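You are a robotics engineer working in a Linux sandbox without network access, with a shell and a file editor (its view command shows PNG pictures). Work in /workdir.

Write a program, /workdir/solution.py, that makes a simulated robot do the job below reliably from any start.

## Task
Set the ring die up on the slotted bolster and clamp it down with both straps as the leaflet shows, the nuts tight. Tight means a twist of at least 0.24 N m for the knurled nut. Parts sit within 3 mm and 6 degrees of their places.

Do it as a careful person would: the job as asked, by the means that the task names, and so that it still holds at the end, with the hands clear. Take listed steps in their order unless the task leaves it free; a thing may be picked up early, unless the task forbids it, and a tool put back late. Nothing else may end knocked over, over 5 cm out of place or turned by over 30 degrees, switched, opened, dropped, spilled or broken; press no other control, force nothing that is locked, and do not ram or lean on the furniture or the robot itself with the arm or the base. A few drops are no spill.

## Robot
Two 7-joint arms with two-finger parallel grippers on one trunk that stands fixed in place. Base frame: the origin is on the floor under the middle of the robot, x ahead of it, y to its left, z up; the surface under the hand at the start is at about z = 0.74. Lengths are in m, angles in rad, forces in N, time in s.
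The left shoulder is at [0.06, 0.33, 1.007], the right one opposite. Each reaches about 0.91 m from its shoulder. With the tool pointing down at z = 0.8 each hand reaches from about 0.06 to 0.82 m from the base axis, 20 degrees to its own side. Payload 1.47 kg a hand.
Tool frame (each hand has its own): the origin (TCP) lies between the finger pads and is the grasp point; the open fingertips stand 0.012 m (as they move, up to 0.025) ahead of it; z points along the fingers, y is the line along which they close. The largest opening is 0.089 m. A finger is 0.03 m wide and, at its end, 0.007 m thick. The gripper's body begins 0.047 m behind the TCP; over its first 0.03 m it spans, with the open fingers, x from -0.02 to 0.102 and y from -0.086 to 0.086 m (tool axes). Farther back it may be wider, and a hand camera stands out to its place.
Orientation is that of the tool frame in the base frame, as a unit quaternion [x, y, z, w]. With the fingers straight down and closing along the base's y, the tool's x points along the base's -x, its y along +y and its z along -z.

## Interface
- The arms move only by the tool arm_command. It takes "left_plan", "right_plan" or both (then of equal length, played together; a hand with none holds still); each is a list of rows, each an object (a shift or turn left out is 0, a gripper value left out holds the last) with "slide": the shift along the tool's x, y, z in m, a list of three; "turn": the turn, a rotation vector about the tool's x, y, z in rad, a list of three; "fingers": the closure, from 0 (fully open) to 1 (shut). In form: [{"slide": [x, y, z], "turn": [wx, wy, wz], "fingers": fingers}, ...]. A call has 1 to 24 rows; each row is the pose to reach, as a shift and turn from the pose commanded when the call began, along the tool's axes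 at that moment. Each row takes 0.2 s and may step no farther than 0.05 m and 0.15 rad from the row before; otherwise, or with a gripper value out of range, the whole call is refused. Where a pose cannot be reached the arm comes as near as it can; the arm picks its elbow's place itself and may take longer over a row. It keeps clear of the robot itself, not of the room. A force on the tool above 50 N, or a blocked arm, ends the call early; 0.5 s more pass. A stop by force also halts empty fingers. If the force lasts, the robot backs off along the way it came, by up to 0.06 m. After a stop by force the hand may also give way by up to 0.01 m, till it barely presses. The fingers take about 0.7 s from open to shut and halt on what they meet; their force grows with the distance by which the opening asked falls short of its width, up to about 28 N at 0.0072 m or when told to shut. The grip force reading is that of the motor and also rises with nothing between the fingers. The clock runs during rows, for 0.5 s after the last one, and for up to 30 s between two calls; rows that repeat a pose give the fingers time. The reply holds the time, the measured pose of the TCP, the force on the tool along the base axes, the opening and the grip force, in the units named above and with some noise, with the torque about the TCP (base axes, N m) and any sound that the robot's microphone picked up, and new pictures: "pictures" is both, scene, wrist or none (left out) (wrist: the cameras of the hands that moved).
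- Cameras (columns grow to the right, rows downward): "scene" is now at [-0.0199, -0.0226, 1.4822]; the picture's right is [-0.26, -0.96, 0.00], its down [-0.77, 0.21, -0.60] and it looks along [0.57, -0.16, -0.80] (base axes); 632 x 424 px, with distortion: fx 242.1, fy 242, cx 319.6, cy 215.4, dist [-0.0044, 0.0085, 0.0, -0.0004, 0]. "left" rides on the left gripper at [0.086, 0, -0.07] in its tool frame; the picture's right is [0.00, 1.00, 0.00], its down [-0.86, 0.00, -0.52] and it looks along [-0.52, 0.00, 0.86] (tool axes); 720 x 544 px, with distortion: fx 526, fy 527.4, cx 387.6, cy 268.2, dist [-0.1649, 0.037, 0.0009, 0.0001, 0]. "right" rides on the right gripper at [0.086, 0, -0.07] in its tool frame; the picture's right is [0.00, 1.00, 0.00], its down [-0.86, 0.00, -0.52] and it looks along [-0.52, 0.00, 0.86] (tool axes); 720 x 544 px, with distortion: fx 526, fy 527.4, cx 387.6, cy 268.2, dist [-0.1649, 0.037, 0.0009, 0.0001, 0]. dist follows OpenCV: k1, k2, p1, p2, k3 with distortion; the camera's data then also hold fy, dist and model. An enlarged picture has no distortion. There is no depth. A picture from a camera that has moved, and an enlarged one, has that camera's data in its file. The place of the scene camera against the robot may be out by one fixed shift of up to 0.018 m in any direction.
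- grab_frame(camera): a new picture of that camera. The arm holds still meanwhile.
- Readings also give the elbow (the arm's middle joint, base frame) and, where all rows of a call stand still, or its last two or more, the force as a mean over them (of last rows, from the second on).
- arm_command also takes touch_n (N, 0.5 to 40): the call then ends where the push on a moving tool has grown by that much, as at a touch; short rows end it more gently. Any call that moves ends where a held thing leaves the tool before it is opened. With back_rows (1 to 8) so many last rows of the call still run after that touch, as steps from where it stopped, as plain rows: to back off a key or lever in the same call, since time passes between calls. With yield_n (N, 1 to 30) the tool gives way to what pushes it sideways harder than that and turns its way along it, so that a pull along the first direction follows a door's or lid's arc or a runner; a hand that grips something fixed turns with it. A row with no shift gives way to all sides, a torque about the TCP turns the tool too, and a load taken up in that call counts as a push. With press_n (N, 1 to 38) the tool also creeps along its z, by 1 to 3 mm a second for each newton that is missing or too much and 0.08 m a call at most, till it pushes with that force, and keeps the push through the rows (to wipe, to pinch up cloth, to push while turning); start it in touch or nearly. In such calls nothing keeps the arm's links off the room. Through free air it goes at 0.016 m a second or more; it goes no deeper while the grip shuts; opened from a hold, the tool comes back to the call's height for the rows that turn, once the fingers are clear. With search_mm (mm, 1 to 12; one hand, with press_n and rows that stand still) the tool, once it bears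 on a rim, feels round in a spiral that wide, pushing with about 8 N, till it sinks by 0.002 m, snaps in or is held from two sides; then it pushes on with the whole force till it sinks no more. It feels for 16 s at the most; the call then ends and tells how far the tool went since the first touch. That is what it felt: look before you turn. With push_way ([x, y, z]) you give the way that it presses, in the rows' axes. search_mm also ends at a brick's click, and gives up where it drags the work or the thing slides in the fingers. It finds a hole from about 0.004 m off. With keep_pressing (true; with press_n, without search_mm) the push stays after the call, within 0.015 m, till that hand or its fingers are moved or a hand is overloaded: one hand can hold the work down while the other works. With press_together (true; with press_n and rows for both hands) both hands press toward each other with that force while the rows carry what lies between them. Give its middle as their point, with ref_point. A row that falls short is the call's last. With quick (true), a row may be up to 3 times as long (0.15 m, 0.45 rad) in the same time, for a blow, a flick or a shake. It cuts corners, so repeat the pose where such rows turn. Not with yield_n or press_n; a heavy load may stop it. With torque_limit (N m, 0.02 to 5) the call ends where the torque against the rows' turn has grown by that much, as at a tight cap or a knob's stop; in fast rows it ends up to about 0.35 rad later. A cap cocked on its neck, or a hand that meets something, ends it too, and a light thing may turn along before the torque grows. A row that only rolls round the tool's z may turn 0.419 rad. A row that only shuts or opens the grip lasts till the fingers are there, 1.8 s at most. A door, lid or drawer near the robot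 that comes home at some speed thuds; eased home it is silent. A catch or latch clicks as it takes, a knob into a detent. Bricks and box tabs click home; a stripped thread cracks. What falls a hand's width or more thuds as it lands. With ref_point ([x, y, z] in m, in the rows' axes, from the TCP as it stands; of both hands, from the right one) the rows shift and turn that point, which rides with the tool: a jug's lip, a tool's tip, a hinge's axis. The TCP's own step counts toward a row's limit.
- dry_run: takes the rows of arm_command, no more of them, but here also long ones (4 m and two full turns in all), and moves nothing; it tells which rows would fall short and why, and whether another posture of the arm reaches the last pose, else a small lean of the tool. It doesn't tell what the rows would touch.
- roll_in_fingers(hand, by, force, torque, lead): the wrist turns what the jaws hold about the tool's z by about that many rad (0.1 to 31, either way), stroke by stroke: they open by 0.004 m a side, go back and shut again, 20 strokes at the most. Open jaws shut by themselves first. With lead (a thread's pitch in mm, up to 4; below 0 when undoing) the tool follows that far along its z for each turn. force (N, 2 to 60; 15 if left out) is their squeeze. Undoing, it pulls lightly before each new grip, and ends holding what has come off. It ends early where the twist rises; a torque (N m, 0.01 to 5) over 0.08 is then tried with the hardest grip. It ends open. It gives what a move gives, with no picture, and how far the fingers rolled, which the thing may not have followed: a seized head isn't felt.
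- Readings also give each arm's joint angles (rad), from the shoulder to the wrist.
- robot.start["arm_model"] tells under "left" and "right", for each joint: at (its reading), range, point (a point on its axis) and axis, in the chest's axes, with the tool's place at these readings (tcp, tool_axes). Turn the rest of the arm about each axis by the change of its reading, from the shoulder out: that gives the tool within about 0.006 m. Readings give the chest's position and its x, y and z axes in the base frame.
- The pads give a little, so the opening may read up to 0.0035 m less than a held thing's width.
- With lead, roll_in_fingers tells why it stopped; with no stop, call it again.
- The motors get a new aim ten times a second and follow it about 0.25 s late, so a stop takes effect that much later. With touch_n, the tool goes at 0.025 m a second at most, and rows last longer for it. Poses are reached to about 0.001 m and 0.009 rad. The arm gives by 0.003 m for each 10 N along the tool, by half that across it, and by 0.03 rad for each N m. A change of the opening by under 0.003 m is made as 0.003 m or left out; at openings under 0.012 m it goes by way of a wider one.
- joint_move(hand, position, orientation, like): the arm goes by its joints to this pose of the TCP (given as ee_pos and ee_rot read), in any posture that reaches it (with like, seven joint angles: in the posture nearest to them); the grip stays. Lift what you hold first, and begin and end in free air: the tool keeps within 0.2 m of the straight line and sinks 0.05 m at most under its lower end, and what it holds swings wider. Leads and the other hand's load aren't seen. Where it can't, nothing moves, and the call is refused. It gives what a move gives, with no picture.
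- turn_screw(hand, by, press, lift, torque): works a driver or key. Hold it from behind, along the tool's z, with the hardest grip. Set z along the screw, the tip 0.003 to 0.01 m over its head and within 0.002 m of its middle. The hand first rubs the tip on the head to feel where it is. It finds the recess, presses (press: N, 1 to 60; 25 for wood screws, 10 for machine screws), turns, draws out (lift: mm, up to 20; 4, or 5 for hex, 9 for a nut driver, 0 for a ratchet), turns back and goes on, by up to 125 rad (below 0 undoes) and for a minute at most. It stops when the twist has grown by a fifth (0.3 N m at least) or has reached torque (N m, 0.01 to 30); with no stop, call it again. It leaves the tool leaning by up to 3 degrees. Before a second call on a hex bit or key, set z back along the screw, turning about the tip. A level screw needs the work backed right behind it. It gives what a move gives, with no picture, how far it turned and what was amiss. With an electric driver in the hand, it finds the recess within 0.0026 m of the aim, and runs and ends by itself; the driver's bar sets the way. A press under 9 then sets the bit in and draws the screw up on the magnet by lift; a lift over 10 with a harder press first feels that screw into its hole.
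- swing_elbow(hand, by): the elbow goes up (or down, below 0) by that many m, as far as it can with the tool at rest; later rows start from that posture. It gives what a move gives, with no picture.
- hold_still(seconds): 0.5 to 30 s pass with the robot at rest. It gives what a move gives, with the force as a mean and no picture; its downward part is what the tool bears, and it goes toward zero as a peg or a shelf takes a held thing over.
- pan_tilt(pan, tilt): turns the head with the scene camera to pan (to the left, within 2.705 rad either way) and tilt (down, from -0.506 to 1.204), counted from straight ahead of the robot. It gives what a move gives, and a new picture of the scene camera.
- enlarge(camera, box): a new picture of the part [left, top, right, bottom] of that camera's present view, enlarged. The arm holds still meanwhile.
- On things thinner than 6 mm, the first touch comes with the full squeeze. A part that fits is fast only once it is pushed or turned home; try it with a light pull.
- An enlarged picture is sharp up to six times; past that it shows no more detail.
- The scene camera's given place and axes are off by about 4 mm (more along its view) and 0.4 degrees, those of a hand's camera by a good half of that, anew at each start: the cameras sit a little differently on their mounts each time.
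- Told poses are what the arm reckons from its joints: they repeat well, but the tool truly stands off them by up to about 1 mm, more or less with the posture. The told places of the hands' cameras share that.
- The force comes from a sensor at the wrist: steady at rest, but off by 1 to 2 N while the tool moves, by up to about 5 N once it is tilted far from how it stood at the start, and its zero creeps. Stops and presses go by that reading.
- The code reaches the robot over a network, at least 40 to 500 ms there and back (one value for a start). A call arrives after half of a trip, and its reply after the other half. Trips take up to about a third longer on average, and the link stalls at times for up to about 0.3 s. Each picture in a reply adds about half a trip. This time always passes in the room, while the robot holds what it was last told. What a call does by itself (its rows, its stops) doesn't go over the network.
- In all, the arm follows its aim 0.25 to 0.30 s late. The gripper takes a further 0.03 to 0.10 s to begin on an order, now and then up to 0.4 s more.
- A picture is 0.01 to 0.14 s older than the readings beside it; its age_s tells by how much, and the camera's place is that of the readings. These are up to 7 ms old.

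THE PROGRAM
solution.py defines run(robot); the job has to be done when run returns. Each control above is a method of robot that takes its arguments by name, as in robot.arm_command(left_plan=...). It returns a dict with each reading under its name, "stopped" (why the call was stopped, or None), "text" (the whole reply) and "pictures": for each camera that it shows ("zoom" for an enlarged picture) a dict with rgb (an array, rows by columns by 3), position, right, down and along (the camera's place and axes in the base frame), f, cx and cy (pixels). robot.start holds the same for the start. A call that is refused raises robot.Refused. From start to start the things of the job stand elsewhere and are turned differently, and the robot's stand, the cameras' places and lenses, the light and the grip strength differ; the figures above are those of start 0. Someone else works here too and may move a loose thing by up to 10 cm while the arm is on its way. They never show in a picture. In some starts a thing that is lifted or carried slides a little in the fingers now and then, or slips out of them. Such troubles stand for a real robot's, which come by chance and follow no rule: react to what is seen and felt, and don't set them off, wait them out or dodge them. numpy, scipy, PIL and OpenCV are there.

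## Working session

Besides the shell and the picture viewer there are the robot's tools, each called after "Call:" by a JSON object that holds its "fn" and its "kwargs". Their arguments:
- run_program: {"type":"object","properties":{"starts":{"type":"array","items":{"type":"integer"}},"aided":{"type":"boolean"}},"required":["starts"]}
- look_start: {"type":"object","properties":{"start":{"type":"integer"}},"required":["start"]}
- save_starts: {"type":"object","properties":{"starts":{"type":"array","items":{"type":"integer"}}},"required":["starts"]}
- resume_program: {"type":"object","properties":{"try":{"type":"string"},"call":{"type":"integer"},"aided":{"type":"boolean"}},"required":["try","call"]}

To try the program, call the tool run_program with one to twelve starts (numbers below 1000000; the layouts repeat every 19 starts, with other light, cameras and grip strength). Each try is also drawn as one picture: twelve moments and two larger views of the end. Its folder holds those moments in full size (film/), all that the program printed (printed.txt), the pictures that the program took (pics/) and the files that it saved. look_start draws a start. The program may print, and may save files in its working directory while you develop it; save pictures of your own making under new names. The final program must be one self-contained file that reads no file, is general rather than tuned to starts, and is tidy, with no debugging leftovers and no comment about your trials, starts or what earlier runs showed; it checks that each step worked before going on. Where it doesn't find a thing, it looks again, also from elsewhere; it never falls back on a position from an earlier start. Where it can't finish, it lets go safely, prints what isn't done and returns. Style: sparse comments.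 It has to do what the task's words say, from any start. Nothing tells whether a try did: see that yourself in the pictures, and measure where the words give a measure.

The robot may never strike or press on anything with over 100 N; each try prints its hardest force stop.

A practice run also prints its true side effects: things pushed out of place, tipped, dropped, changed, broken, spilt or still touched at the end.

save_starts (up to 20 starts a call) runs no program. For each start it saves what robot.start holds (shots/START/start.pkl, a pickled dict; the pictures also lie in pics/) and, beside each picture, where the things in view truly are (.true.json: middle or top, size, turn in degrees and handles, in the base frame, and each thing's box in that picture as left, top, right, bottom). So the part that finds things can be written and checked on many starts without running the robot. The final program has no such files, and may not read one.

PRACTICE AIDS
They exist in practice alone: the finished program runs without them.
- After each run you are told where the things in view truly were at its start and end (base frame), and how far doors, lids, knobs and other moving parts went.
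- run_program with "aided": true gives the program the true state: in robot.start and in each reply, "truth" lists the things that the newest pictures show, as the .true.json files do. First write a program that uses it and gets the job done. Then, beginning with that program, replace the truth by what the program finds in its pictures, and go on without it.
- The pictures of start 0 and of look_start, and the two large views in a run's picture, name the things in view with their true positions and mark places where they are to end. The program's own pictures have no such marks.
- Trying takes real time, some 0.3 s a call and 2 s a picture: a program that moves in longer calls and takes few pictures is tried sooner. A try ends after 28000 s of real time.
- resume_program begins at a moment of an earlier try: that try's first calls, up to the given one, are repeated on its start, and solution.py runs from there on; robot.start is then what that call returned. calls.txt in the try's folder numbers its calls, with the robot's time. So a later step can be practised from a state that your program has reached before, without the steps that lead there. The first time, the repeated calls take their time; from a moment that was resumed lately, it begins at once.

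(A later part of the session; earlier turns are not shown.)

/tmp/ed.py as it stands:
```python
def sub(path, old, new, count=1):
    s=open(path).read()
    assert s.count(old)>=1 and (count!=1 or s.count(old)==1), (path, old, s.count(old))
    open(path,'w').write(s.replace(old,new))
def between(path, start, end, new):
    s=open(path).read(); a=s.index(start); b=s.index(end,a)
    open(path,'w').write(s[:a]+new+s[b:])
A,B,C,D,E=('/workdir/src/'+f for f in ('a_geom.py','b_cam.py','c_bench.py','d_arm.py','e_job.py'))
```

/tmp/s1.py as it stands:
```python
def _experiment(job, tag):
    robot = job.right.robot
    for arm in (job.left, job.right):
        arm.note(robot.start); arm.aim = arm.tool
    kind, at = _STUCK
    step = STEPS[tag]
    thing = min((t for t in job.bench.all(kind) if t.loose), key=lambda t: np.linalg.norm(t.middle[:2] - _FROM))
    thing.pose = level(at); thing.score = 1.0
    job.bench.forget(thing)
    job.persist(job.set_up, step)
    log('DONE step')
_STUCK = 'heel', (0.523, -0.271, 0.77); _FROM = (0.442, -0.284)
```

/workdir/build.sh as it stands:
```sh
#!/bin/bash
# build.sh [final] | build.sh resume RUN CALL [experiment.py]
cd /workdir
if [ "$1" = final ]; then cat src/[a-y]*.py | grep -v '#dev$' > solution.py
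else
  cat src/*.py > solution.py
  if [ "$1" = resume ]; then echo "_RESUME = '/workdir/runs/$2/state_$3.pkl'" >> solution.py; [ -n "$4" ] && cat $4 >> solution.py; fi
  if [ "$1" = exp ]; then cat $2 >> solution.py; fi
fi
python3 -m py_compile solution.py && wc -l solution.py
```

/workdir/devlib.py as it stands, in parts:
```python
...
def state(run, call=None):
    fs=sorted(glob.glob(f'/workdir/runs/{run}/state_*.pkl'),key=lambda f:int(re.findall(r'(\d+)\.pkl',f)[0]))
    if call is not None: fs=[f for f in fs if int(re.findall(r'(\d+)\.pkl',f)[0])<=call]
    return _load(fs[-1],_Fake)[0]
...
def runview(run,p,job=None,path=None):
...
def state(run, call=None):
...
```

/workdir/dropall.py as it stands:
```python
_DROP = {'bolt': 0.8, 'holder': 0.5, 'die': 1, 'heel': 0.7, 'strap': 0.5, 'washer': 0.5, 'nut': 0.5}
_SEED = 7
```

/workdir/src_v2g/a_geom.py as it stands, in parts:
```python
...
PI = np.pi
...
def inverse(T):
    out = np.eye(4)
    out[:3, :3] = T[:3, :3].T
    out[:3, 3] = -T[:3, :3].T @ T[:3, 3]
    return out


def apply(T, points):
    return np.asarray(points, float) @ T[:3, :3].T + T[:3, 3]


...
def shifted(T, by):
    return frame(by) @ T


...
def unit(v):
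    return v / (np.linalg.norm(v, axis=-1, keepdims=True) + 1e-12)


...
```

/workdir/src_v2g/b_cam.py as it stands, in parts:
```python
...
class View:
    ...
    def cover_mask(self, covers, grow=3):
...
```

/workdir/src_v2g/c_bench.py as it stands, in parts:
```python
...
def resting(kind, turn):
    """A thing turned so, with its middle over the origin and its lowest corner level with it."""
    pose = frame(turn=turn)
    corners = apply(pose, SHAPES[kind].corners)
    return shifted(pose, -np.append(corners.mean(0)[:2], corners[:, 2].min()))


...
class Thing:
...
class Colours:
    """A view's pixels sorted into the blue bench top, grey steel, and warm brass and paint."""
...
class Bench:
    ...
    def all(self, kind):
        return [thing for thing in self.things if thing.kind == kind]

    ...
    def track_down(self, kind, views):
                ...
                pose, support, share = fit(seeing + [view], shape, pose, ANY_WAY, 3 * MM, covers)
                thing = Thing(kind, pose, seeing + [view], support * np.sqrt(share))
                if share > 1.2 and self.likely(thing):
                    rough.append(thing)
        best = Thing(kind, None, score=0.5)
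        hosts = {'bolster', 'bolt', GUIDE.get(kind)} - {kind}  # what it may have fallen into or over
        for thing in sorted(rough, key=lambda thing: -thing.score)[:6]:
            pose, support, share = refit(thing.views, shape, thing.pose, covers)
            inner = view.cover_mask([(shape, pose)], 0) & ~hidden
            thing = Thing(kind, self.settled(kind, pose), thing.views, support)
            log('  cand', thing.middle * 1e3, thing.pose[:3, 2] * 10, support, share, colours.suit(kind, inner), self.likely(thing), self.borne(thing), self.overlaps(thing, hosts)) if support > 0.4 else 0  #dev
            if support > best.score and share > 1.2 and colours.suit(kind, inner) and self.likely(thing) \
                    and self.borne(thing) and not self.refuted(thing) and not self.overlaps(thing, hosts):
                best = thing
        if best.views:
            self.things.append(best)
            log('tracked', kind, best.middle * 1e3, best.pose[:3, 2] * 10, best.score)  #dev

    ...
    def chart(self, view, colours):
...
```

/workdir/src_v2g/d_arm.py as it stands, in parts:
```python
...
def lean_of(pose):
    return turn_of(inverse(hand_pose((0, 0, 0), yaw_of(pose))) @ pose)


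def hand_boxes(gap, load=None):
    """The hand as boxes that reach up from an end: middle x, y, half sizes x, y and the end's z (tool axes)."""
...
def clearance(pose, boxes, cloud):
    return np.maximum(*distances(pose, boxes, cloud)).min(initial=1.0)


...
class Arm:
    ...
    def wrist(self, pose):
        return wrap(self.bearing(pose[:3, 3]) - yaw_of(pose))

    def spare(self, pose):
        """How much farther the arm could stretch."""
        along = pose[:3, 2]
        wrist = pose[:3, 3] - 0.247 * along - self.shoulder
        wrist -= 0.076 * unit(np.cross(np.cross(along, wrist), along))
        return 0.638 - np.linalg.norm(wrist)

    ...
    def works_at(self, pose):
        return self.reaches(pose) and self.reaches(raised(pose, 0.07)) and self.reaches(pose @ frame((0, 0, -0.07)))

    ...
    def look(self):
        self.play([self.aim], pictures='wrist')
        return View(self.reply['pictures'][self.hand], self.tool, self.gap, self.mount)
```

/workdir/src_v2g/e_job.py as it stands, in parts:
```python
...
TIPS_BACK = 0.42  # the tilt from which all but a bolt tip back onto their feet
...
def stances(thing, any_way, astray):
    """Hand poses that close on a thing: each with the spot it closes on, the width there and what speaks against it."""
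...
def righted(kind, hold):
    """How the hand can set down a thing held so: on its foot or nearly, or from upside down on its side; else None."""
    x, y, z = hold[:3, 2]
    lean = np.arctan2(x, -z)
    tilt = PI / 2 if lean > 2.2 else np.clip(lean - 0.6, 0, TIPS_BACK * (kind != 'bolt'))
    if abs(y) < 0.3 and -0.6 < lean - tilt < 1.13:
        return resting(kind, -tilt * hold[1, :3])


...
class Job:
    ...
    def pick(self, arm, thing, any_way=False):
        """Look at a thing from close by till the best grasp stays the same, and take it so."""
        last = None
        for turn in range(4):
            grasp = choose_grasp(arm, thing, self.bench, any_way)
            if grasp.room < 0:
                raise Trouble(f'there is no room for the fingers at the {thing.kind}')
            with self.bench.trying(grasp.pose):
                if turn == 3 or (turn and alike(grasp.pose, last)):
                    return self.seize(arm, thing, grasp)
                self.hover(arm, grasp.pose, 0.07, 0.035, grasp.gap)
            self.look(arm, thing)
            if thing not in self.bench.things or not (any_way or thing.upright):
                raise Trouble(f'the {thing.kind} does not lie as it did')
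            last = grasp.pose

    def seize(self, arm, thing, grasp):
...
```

View /tmp/m.png

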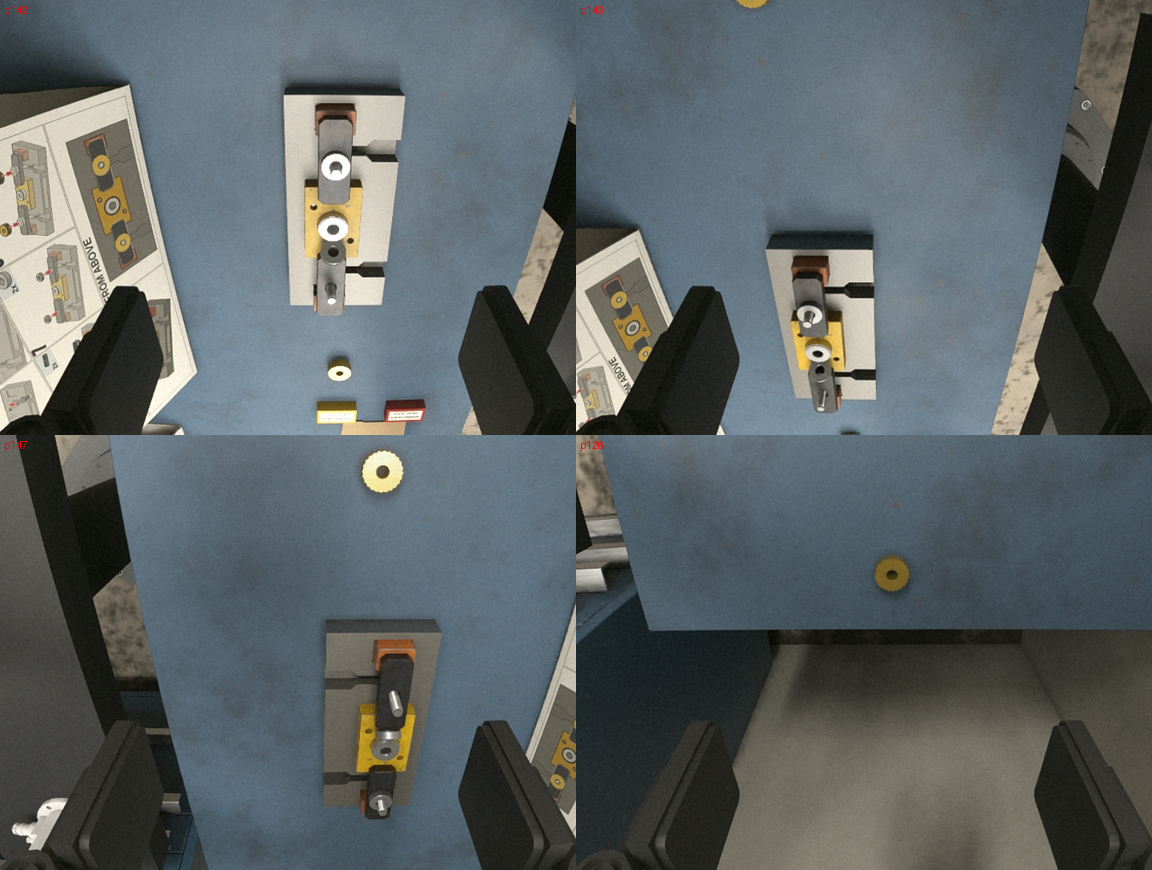

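```bash
cd /workdir; export OMP_NUM_THREADS=1 OPENBLAS_NUM_THREADS=1
cat > /tmp/e1.py <<'E'
exec(open('/tmp/ed.py').read())
sub(C,"""            inner = view.cover_mask([(shape, pose)], 0) & ~hidden
            thing = Thing(kind, self.settled""","""            inner = view.cover_mask([(shape, pose)], 0)
            inner &= ~hidden | (2 * (inner & hidden).sum() > inner.sum())  # it may lie on top of the others
            thing = Thing(kind, self.settled""")
E
python3 /tmp/e1.py
cat > /tmp/t6.py <<'E'
exec(open('/workdir/devlib.py').read())
job=state('045_start145',64); b=job.bench
th=[t for t in b.all('bolt') if t.loose][0]
for p in range(19,41):
    try:
        v=runview('045_start145',p,job); b.chart(v,Colours(v,b.blue))
    except Exception as e: print(p,e)
for l in open('runs/045_start145/truth.txt'):
    p,ts=json.loads(l)
    if p in (21,24,28,40): print(p,[t for t in ts if t[0]=='tee bolt'])
import matplotlib; matplotlib.use('Agg'); import matplotlib.pyplot as plt
plt.figure(figsize=(9,7)); plt.imshow(b.ground,extent=(-0.75,0.55,1.05,0.12)); 
for t in b.things: c=apply(t.pose,t.shape.cloud); plt.plot(c[:,1],c[:,0],'r,')
plt.plot(0.137,0.333,'wx'); plt.xlim(0.45,-0.7); plt.ylim(0.12,0.9); plt.savefig('/tmp/m.png',dpi=90)
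axis=unit(np.array([-4.6,8.8,0]))
rest=resting('bolt',(PI/2+0.095)*np.cross((0,0,1),axis))
th.pose=shifted(rest,(0.333,0.137,b.z))
cloud, clutter = b.cloud(th), b.clutter()
for arm in (job.right,job.left):
  rows=[]
  for pose,spot,width,cost in stances(th,True,True):
    if righted('bolt',inverse(pose)@th.pose) is not None:
        boxes=hand_boxes(width+0.008)
        rows.append((arm.works_at(pose),round(clearance(pose,boxes,cloud)*1e3,1),round(clearance(pose,boxes,clutter)*1e3,1),round(lean_of(pose)[1],2),round(arm.wrist(pose),2),round(arm.spare(pose),3)))
  print(arm.hand,sorted(set(rows))[-6:])
E
python3 /tmp/t6.py
```

```text
21 [['tee bolt', [0.498, -0.182, 0.784], -90.0, 0], ['tee bolt', [0.38, -0.171, 0.748], 160.0, 96]]
24 [['tee bolt', [0.498, -0.182, 0.784], -90.0, 0], ['tee bolt', [0.352, -0.081, 0.748], 27.0, 96]]
28 [['tee bolt', [0.498, -0.182, 0.784], -90.0, 0], ['tee bolt', [0.335, 0.135, 0.748], 28.0, 96]]
40 [['tee bolt', [0.498, -0.182, 0.784], -90.0, 0], ['tee bolt', [0.333, 0.137, 0.748], 29.0, 96]]Traceback (most recent call last):
  File "/tmp/t6.py", line 11, in <module>
    import matplotlib; matplotlib.use('Agg'); import matplotlib.pyplot as plt
    ^^^^^^^^^^^^^^^^^
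ModuleNotFoundError: No module named 'matplotlib'
```

View /tmp/m.png

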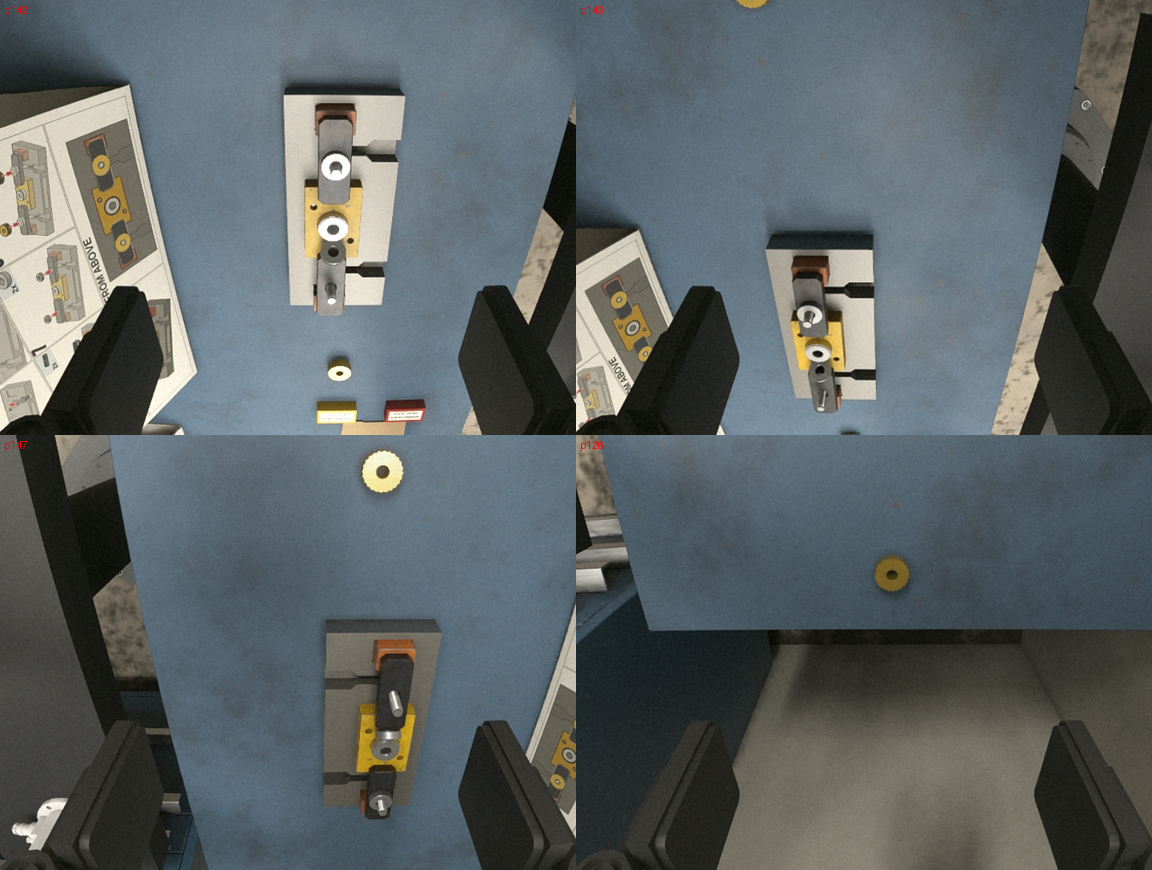

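```bash
cd /workdir; export OMP_NUM_THREADS=1 OPENBLAS_NUM_THREADS=1
cat > /tmp/t6.py <<'E'
exec(open('/workdir/devlib.py').read())
job=state('045_start145',64); b=job.bench
th=[t for t in b.all('bolt') if t.loose][0]
for p in range(19,41):
    v=runview('045_start145',p,job); b.chart(v,Colours(v,b.blue))
axis=unit(np.array([-4.6,8.8,0]))
for tilt in (0.095,0.15):
 rest=resting('bolt',(PI/2+tilt)*np.cross((0,0,1),axis))
 for at in ((0.333,0.137,b.z),(0.352,-0.081,b.z)):
  th.pose=shifted(rest,at)
  cloud, clutter = b.cloud(th), b.clutter()
  for arm in (job.right,job.left):
    rows=[]
    for pose,spot,width,cost in stances(th,True,True):
      if righted('bolt',inverse(pose)@th.pose) is not None:
        boxes=hand_boxes(width+0.008)
        rows.append((bool(arm.works_at(pose)),round(float(clearance(pose,boxes,cloud))*1e3,1),round(float(clearance(pose,boxes,clutter))*1e3,1),round(float(lean_of(pose)[1]),2),round(float(arm.wrist(pose)),2)))
    print(tilt,at[:2],arm.hand,len(rows),sorted(set(rows))[-3:])
E
python3 /tmp/t6.py
```

```text
0.095 (0.333, 0.137) right 10 [(False, 60.9, 5.3, -0.56, -0.95), (True, 52.3, 3.9, -0.56, -1.0), (True, 52.6, 4.5, -0.56, -1.0)]
0.095 (0.333, 0.137) left 10 [(False, 59.0, 5.1, -0.56, -2.62), (False, 60.3, 5.3, -0.56, -2.61), (False, 60.9, 5.3, -0.56, -2.6)]
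0.095 (0.352, -0.081) right 10 [(True, 22.1, 17.0, -0.56, -1.28), (True, 22.3, 8.1, -0.56, -1.32), (True, 23.4, 14.8, -0.56, -1.27)]
0.095 (0.352, -0.081) left 10 [(False, 22.1, 17.0, -0.56, -3.0), (False, 22.3, 8.1, -0.56, -3.0), (False, 23.4, 14.8, -0.56, -3.0)]
0.15 (0.333, 0.137) right 0 []
0.15 (0.333, 0.137) left 0 []
0.15 (0.352, -0.081) right 0 []
0.15 (0.352, -0.081) left 0 []
```

```bash
cd /workdir; export OMP_NUM_THREADS=1 OPENBLAS_NUM_THREADS=1
cat > /tmp/e1.py <<'E'
exec(open('/tmp/ed.py').read())
sub(E,"""    tilt = PI / 2 if lean > 2.2 else np.clip(lean - 0.6, 0, TIPS_BACK * (kind != 'bolt'))
""","""    easy, most = (1.11, 0.15) if kind == 'bolt' else (0.6, TIPS_BACK)
    tilt = PI / 2 if lean > 2.2 else np.clip(lean - easy, 0, most)
""")
sub(E,"""        self.look(arm, thing)

    def relay(""","""        self.look(arm, thing)
        if not thing.upright:
            bench.awkward.append(goal)

    def relay(""")
E
python3 /tmp/e1.py; python3 /tmp/t6.py | cut -c1-150; ls runs/045_start148/state*; sed -e "s/^_STUCK.*/_STUCK = 'bolt', (0.333, 0.137, 0.74); _FROM = (0.396, -0.13)/" /tmp/s1.py > /tmp/s3.py;  sed -e "s/^_STUCK.*/_STUCK = 'washer', (0.5026, -0.1303, 0.8334); _FROM = (0.3, -0.146)/" /tmp/s1.py > /tmp/s4.py; sed -n '152,155p' runs/045_start145/calls.txt | cut -c1-120; ./build.sh resume 045_start145 64 /tmp/s3.py
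```

```text
0.095 (0.333, 0.137) right 10 [(False, 60.9, 5.3, -0.56, -0.95), (True, 52.3, 3.9, -0.56, -1.0), (True, 52.6, 4.5, -0.56, -1.0)]
0.095 (0.333, 0.137) left 10 [(False, 59.0, 5.1, -0.56, -2.62), (False, 60.3, 5.3, -0.56, -2.61), (False, 60.9, 5.3, -0.56, -2.6)]
0.095 (0.352, -0.081) right 10 [(True, 22.1, 17.0, -0.56, -1.28), (True, 22.3, 8.1, -0.56, -1.32), (True, 23.4, 14.8, -0.56, -1.27)]
0.095 (0.352, -0.081) left 10 [(False, 22.1, 17.0, -0.56, -3.0), (False, 22.3, 8.1, -0.56, -3.0), (False, 23.4, 14.8, -0.56, -3.0)]
0.15 (0.333, 0.137) right 10 [(False, 60.9, 5.4, -0.56, -0.95), (True, 52.3, 3.9, -0.56, -1.0), (True, 52.6, 4.5, -0.56, -1.0)]
0.15 (0.333, 0.137) left 10 [(False, 58.6, 5.0, -0.56, -2.62), (False, 60.3, 5.2, -0.56, -2.61), (False, 60.9, 5.4, -0.56, -2.61)]
0.15 (0.352, -0.081) right 10 [(True, 22.1, 17.0, -0.56, -1.29), (True, 22.2, 17.0, -0.56, -1.28), (True, 23.5, 14.9, -0.56, -1.27)]
0.15 (0.352, -0.081) left 10 [(False, 22.1, 17.0, -0.56, -3.0), (False, 22.2, 17.0, -0.56, -3.0), (False, 23.5, 14.9, -0.56, -3.0)]
runs/045_start148/state_115.pkl
runs/045_start148/state_128.pkl
runs/045_start148/state_169.pkl
runs/045_start148/state_2.pkl
runs/045_start148/state_245.pkl
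runs/045_start148/state_315.pkl
runs/045_start148/state_353.pkl
runs/045_start148/state_380.pkl
runs/045_start148/state_404.pkl
runs/045_start148/state_60.pkl
152 395.4 s arm_command
153 396.4 s arm_command
154 397.7 s arm_command
155 398.9 s arm_command
1892 solution.py
```

Call:
{"fn": "resume_program", "kwargs": {"try": "045_start145", "call": 153, "aided": true}}

```text
start 145: the program ran to its end; ended at 471 s after 30 calls; force stops 0; side effects: none; picture: runs/046_start145/film.png
truly, at the start (base frame, m): die holder middle [0.479, -0.393, 0.749], turned -21.0 degrees; ring die middle [0.371, -0.223, 0.754], turned -67.0 degrees; tee bolt middle [0.631, 0.069, 0.776], turned 26.0 degrees; heel block middle [0.392, 0.027, 0.75], turned -62.0 degrees; clamp strap middle [0.448, 0.11, 0.746], turned -74.0 degrees; thick washer middle [0.68, 0.15, 0.744], turned 55.0 degrees; tee bolt middle [0.396, -0.13, 0.776], turned 157.0 degrees; heel block middle [0.403, -0.314, 0.75], turned -5.0 degrees; clamp strap middle [0.625, -0.272, 0.746], turned 75.0 degrees; thick washer middle [0.588, -0.185, 0.744], turned -20.0 degrees; knurled nut middle [0.331, 0.004, 0.749], turned -4.0 degrees; knurled nut middle [0.541, -0.308, 0.749], turned -12.0 degrees; slotted bolster middle [0.489, -0.11, 0.76], turned -90.0 degrees; tag carton middle [0.478, 0.27, 0.749], turned 0.0 degrees; clip carton middle [0.368, 0.27, 0.749], turned 0.0 degrees; brown mailer right inner wall middle [0.412, 0.341, 0.741], turned to 0.0 degrees (shut 90.0, open 0.0)
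truly, at the end (base frame, m): die holder middle [0.479, -0.393, 0.749], turned -21.0 degrees; ring die middle [0.371, -0.226, 0.754], turned -66.0 degrees; tee bolt middle [0.498, -0.182, 0.784], turned -90.0 degrees; heel block middle [0.392, 0.027, 0.75], turned -62.0 degrees; clamp strap middle [0.448, 0.11, 0.746], turned -74.0 degrees; thick washer middle [0.68, 0.15, 0.744], turned 55.0 degrees; tee bolt middle [0.498, -0.038, 0.784], turned 0.0 degrees; clamp strap middle [0.625, -0.272, 0.746], turned 75.0 degrees; thick washer middle [0.588, -0.185, 0.744], turned -20.0 degrees; knurled nut middle [0.331, 0.004, 0.749], turned -4.0 degrees; knurled nut middle [0.541, -0.308, 0.749], turned -12.0 degrees; slotted bolster middle [0.489, -0.11, 0.76], turned -90.0 degrees; leaflet middle [0.803, -0.154, 0.873], turned -96.0 degrees; tag carton middle [0.478, 0.27, 0.749], turned 0.0 degrees; clip carton middle [0.368, 0.27, 0.749], turned 0.0 degrees; brown mailer left front ear middle [0.322, 0.661, 0.741], turned to -0.0 degrees (shut 90.0, open 0.0)
truly, parts that move: brown mailer right inner wall turns from 90 (shut) to 0 (open) degrees: 0 at the start, 0 to 0 on the way, 0 at the end; brown mailer left front ear turns from 90 (shut) to 0 (open) degrees: -0 at the start, -0 to -0 on the way, -0 at the end; brown mailer left outer wall turns from 90 (shut) to 0 (open) degrees: -0 at the start, -0 to -0 on the way, -0 at the end; brown mailer left wall top turns from 90 (shut) to 0 (open) degrees: 0 at the start, 0 to 0 on the way, 0 at the end; brown mailer left inner wall turns from 90 (shut) to 0 (open) degrees: 0 at the start, 0 to 0 on the way, 0 at the end; brown mailer right front ear turns from 90 (shut) to 0 (open) degrees: -0 at the start, -0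 to -0 on the way, -0 at the end; brown mailer right wall top turns from 90 (shut) to 0 (open) degrees: 0 at the start, 0 to 0 on the way, 0 at the end
94 p26 DONE step
```

```bash
cd /workdir; ./build.sh resume 045_start148 404 /tmp/s4.py
```

```text
1892 solution.py
```

Call:
{"fn": "resume_program", "kwargs": {"try": "045_start148", "call": 413, "aided": true}}

```text
start 148: the program ran to its end; ended at 1102 s after 46 calls; force stops 0; side effects: none; picture: runs/047_start148/film.png
truly, at the start (base frame, m): die holder middle [0.354, -0.317, 0.749], turned 95.0 degrees; ring die middle [0.348, -0.148, 0.754], turned 91.0 degrees; tee bolt middle [0.401, -0.048, 0.776], turned 119.0 degrees; heel block middle [0.545, 0.06, 0.75], turned -138.0 degrees; clamp strap middle [0.295, 0.103, 0.746], turned -107.0 degrees; thick washer middle [0.3, -0.146, 0.744], turned -21.0 degrees; tee bolt middle [0.609, 0.025, 0.776], turned 94.0 degrees; heel block middle [0.281, -0.401, 0.75], turned 1.0 degrees; clamp strap middle [0.408, -0.435, 0.746], turned -107.0 degrees; thick washer middle [0.505, -0.333, 0.744], turned 156.0 degrees; knurled nut middle [0.478, 0.159, 0.749], turned -152.0 degrees; knurled nut middle [0.527, -0.48, 0.749], turned 36.0 degrees; slotted bolster middle [0.489, -0.11, 0.76], turned -90.0 degrees; clip carton middle [0.368, 0.27, 0.749], turned 0.0 degrees; tag carton middle [0.478, 0.27, 0.749], turned 0.0 degrees; brown mailer right inner wall middle [0.411, 0.341, 0.741], turned to 0.0 degrees (shut 90.0, open 0.0)
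truly, at the end (base frame, m): die holder middle [0.498, -0.11, 0.777], turned 90.0 degrees; ring die middle [0.498, -0.11, 0.782], turned -86.0 degrees; tee bolt middle [0.498, -0.182, 0.784], turned 91.0 degrees; heel block middle [0.498, -0.215, 0.775], turned -90.0 degrees; clamp strap middle [0.498, -0.181, 0.792], turned -90.0 degrees; thick washer middle [0.498, -0.182, 0.802], turned -74.0 degrees; tee bolt middle [0.498, -0.037, 0.784], turned 91.0 degrees; heel block middle [0.498, -0.003, 0.775], turned 90.0 degrees; clamp strap middle [0.498, -0.035, 0.792], turned 90.0 degrees; thick washer middle [0.498, -0.036, 0.802], turned -84.0 degrees; knurled nut middle [0.478, 0.159, 0.749], turned -152.0 degrees; knurled nut middle [0.527, -0.48, 0.749], turned 36.0 degrees; slotted bolster middle [0.489, -0.11, 0.76], turned -90.0 degrees; leaflet middle [0.788, -0.032, 0.873], turned -89.0 degrees; tag carton middle [0.478, 0.27, 0.749], turned 0.0 degrees; clip carton middle [0.368, 0.27, 0.749], turned 0.0 degrees
truly, parts that move: brown mailer right inner wall turns from 90 (shut) to 0 (open) degrees: 0 at the start, 0 to 0 on the way, 0 at the end; brown mailer left front ear turns from 90 (shut) to 0 (open) degrees: -0 at the start, -0 to -0 on the way, -0 at the end; brown mailer left outer wall turns from 90 (shut) to 0 (open) degrees: -0 at the start, -0 to -0 on the way, -0 at the end; brown mailer left inner wall turns from 90 (shut) to 0 (open) degrees: 0 at the start, 0 to 0 on the way, 0 at the end; brown mailer front wall turns from 90 (shut) to 0 (open) degrees: 0 at the start, 0 to 0 on the way, 0 at the end
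Trying again: the washer is not between the fingers.
Trying again: the washer does not lie as it did.
450 p120 DONE step
```

```bash
cd /workdir; grep -v cand runs/047_start148/log.txt | cut -c1-150
```

```text
404 p107 lost washer [ 502.6 -130.3  833.4]
408 p109 tracked washer [496.7 -84.3 798.2] [-0. -8.  6.] 0.81
408 p109 relay washer right 6.00
410 p110 see washer [0.1 0.1 0.2] [-0.  -8.1  5.9] 0.75
413 p110 grip washer room 6.00 gap 0.00 lean [0. 0. 0.] 2.07
413 p110 TROUBLE the washer is not between the fingers
415 p110 relay washer right 3.19
417 p111 see washer [0.3 0.3 0.4] [-0.3 -8.3  5.5] 0.25
417 p111 lost washer [496.8 -81.  795.9]
417 p111 TROUBLE the washer does not lie as it did
423 p113 tracked washer [499.5 -83.9 797.3] [-0.2 -7.   7.1] 0.77
423 p113 relay washer right 4.50
426 p114 see washer [0.1 0.1 0.1] [-0.3 -7.1  7.1] 0.90
429 p114 grip washer room 4.31 gap 24.00 lean [-0.  -5.6 -0. ] 2.11
434 p115 put down [0.7 0.1 0.1] lean [-0.   2.2  0. ] 0.70
437 p116 see washer [ 0.3 -0.2  0. ]  0.94
439 p117 see washer [0.1 0.1 0. ]  0.92
442 p117 grip washer room 6.00 gap 25.60 lean [0. 0. 0.] 0.92
443 p118  in hand [ 0.2 -0. ] 0.00 0.86 25.60
445 p119  in hand [-0.2  0.1] 0.00 0.88 25.60
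445 p119  guide [-73.5   8.9   8. ] 0.47
447 p119  down [ 0.1  0.2 -0.2] [0. 0.] [0.  0.3 0.8] 25.60
450 p120  sits washer [-1.4  0.4  0. ] [0. 0. 0.] 0.86
450 p120 DONE step
450 p120 real time 162.36 cpu 29.55
```

```bash
cd /workdir; rm -rf src_v2h; cp -r src src_v2h; sed -i 's/_SEED = 7/_SEED = 8/' dropall.py; ./build.sh exp dropall.py
```

```text
1881 solution.py
```

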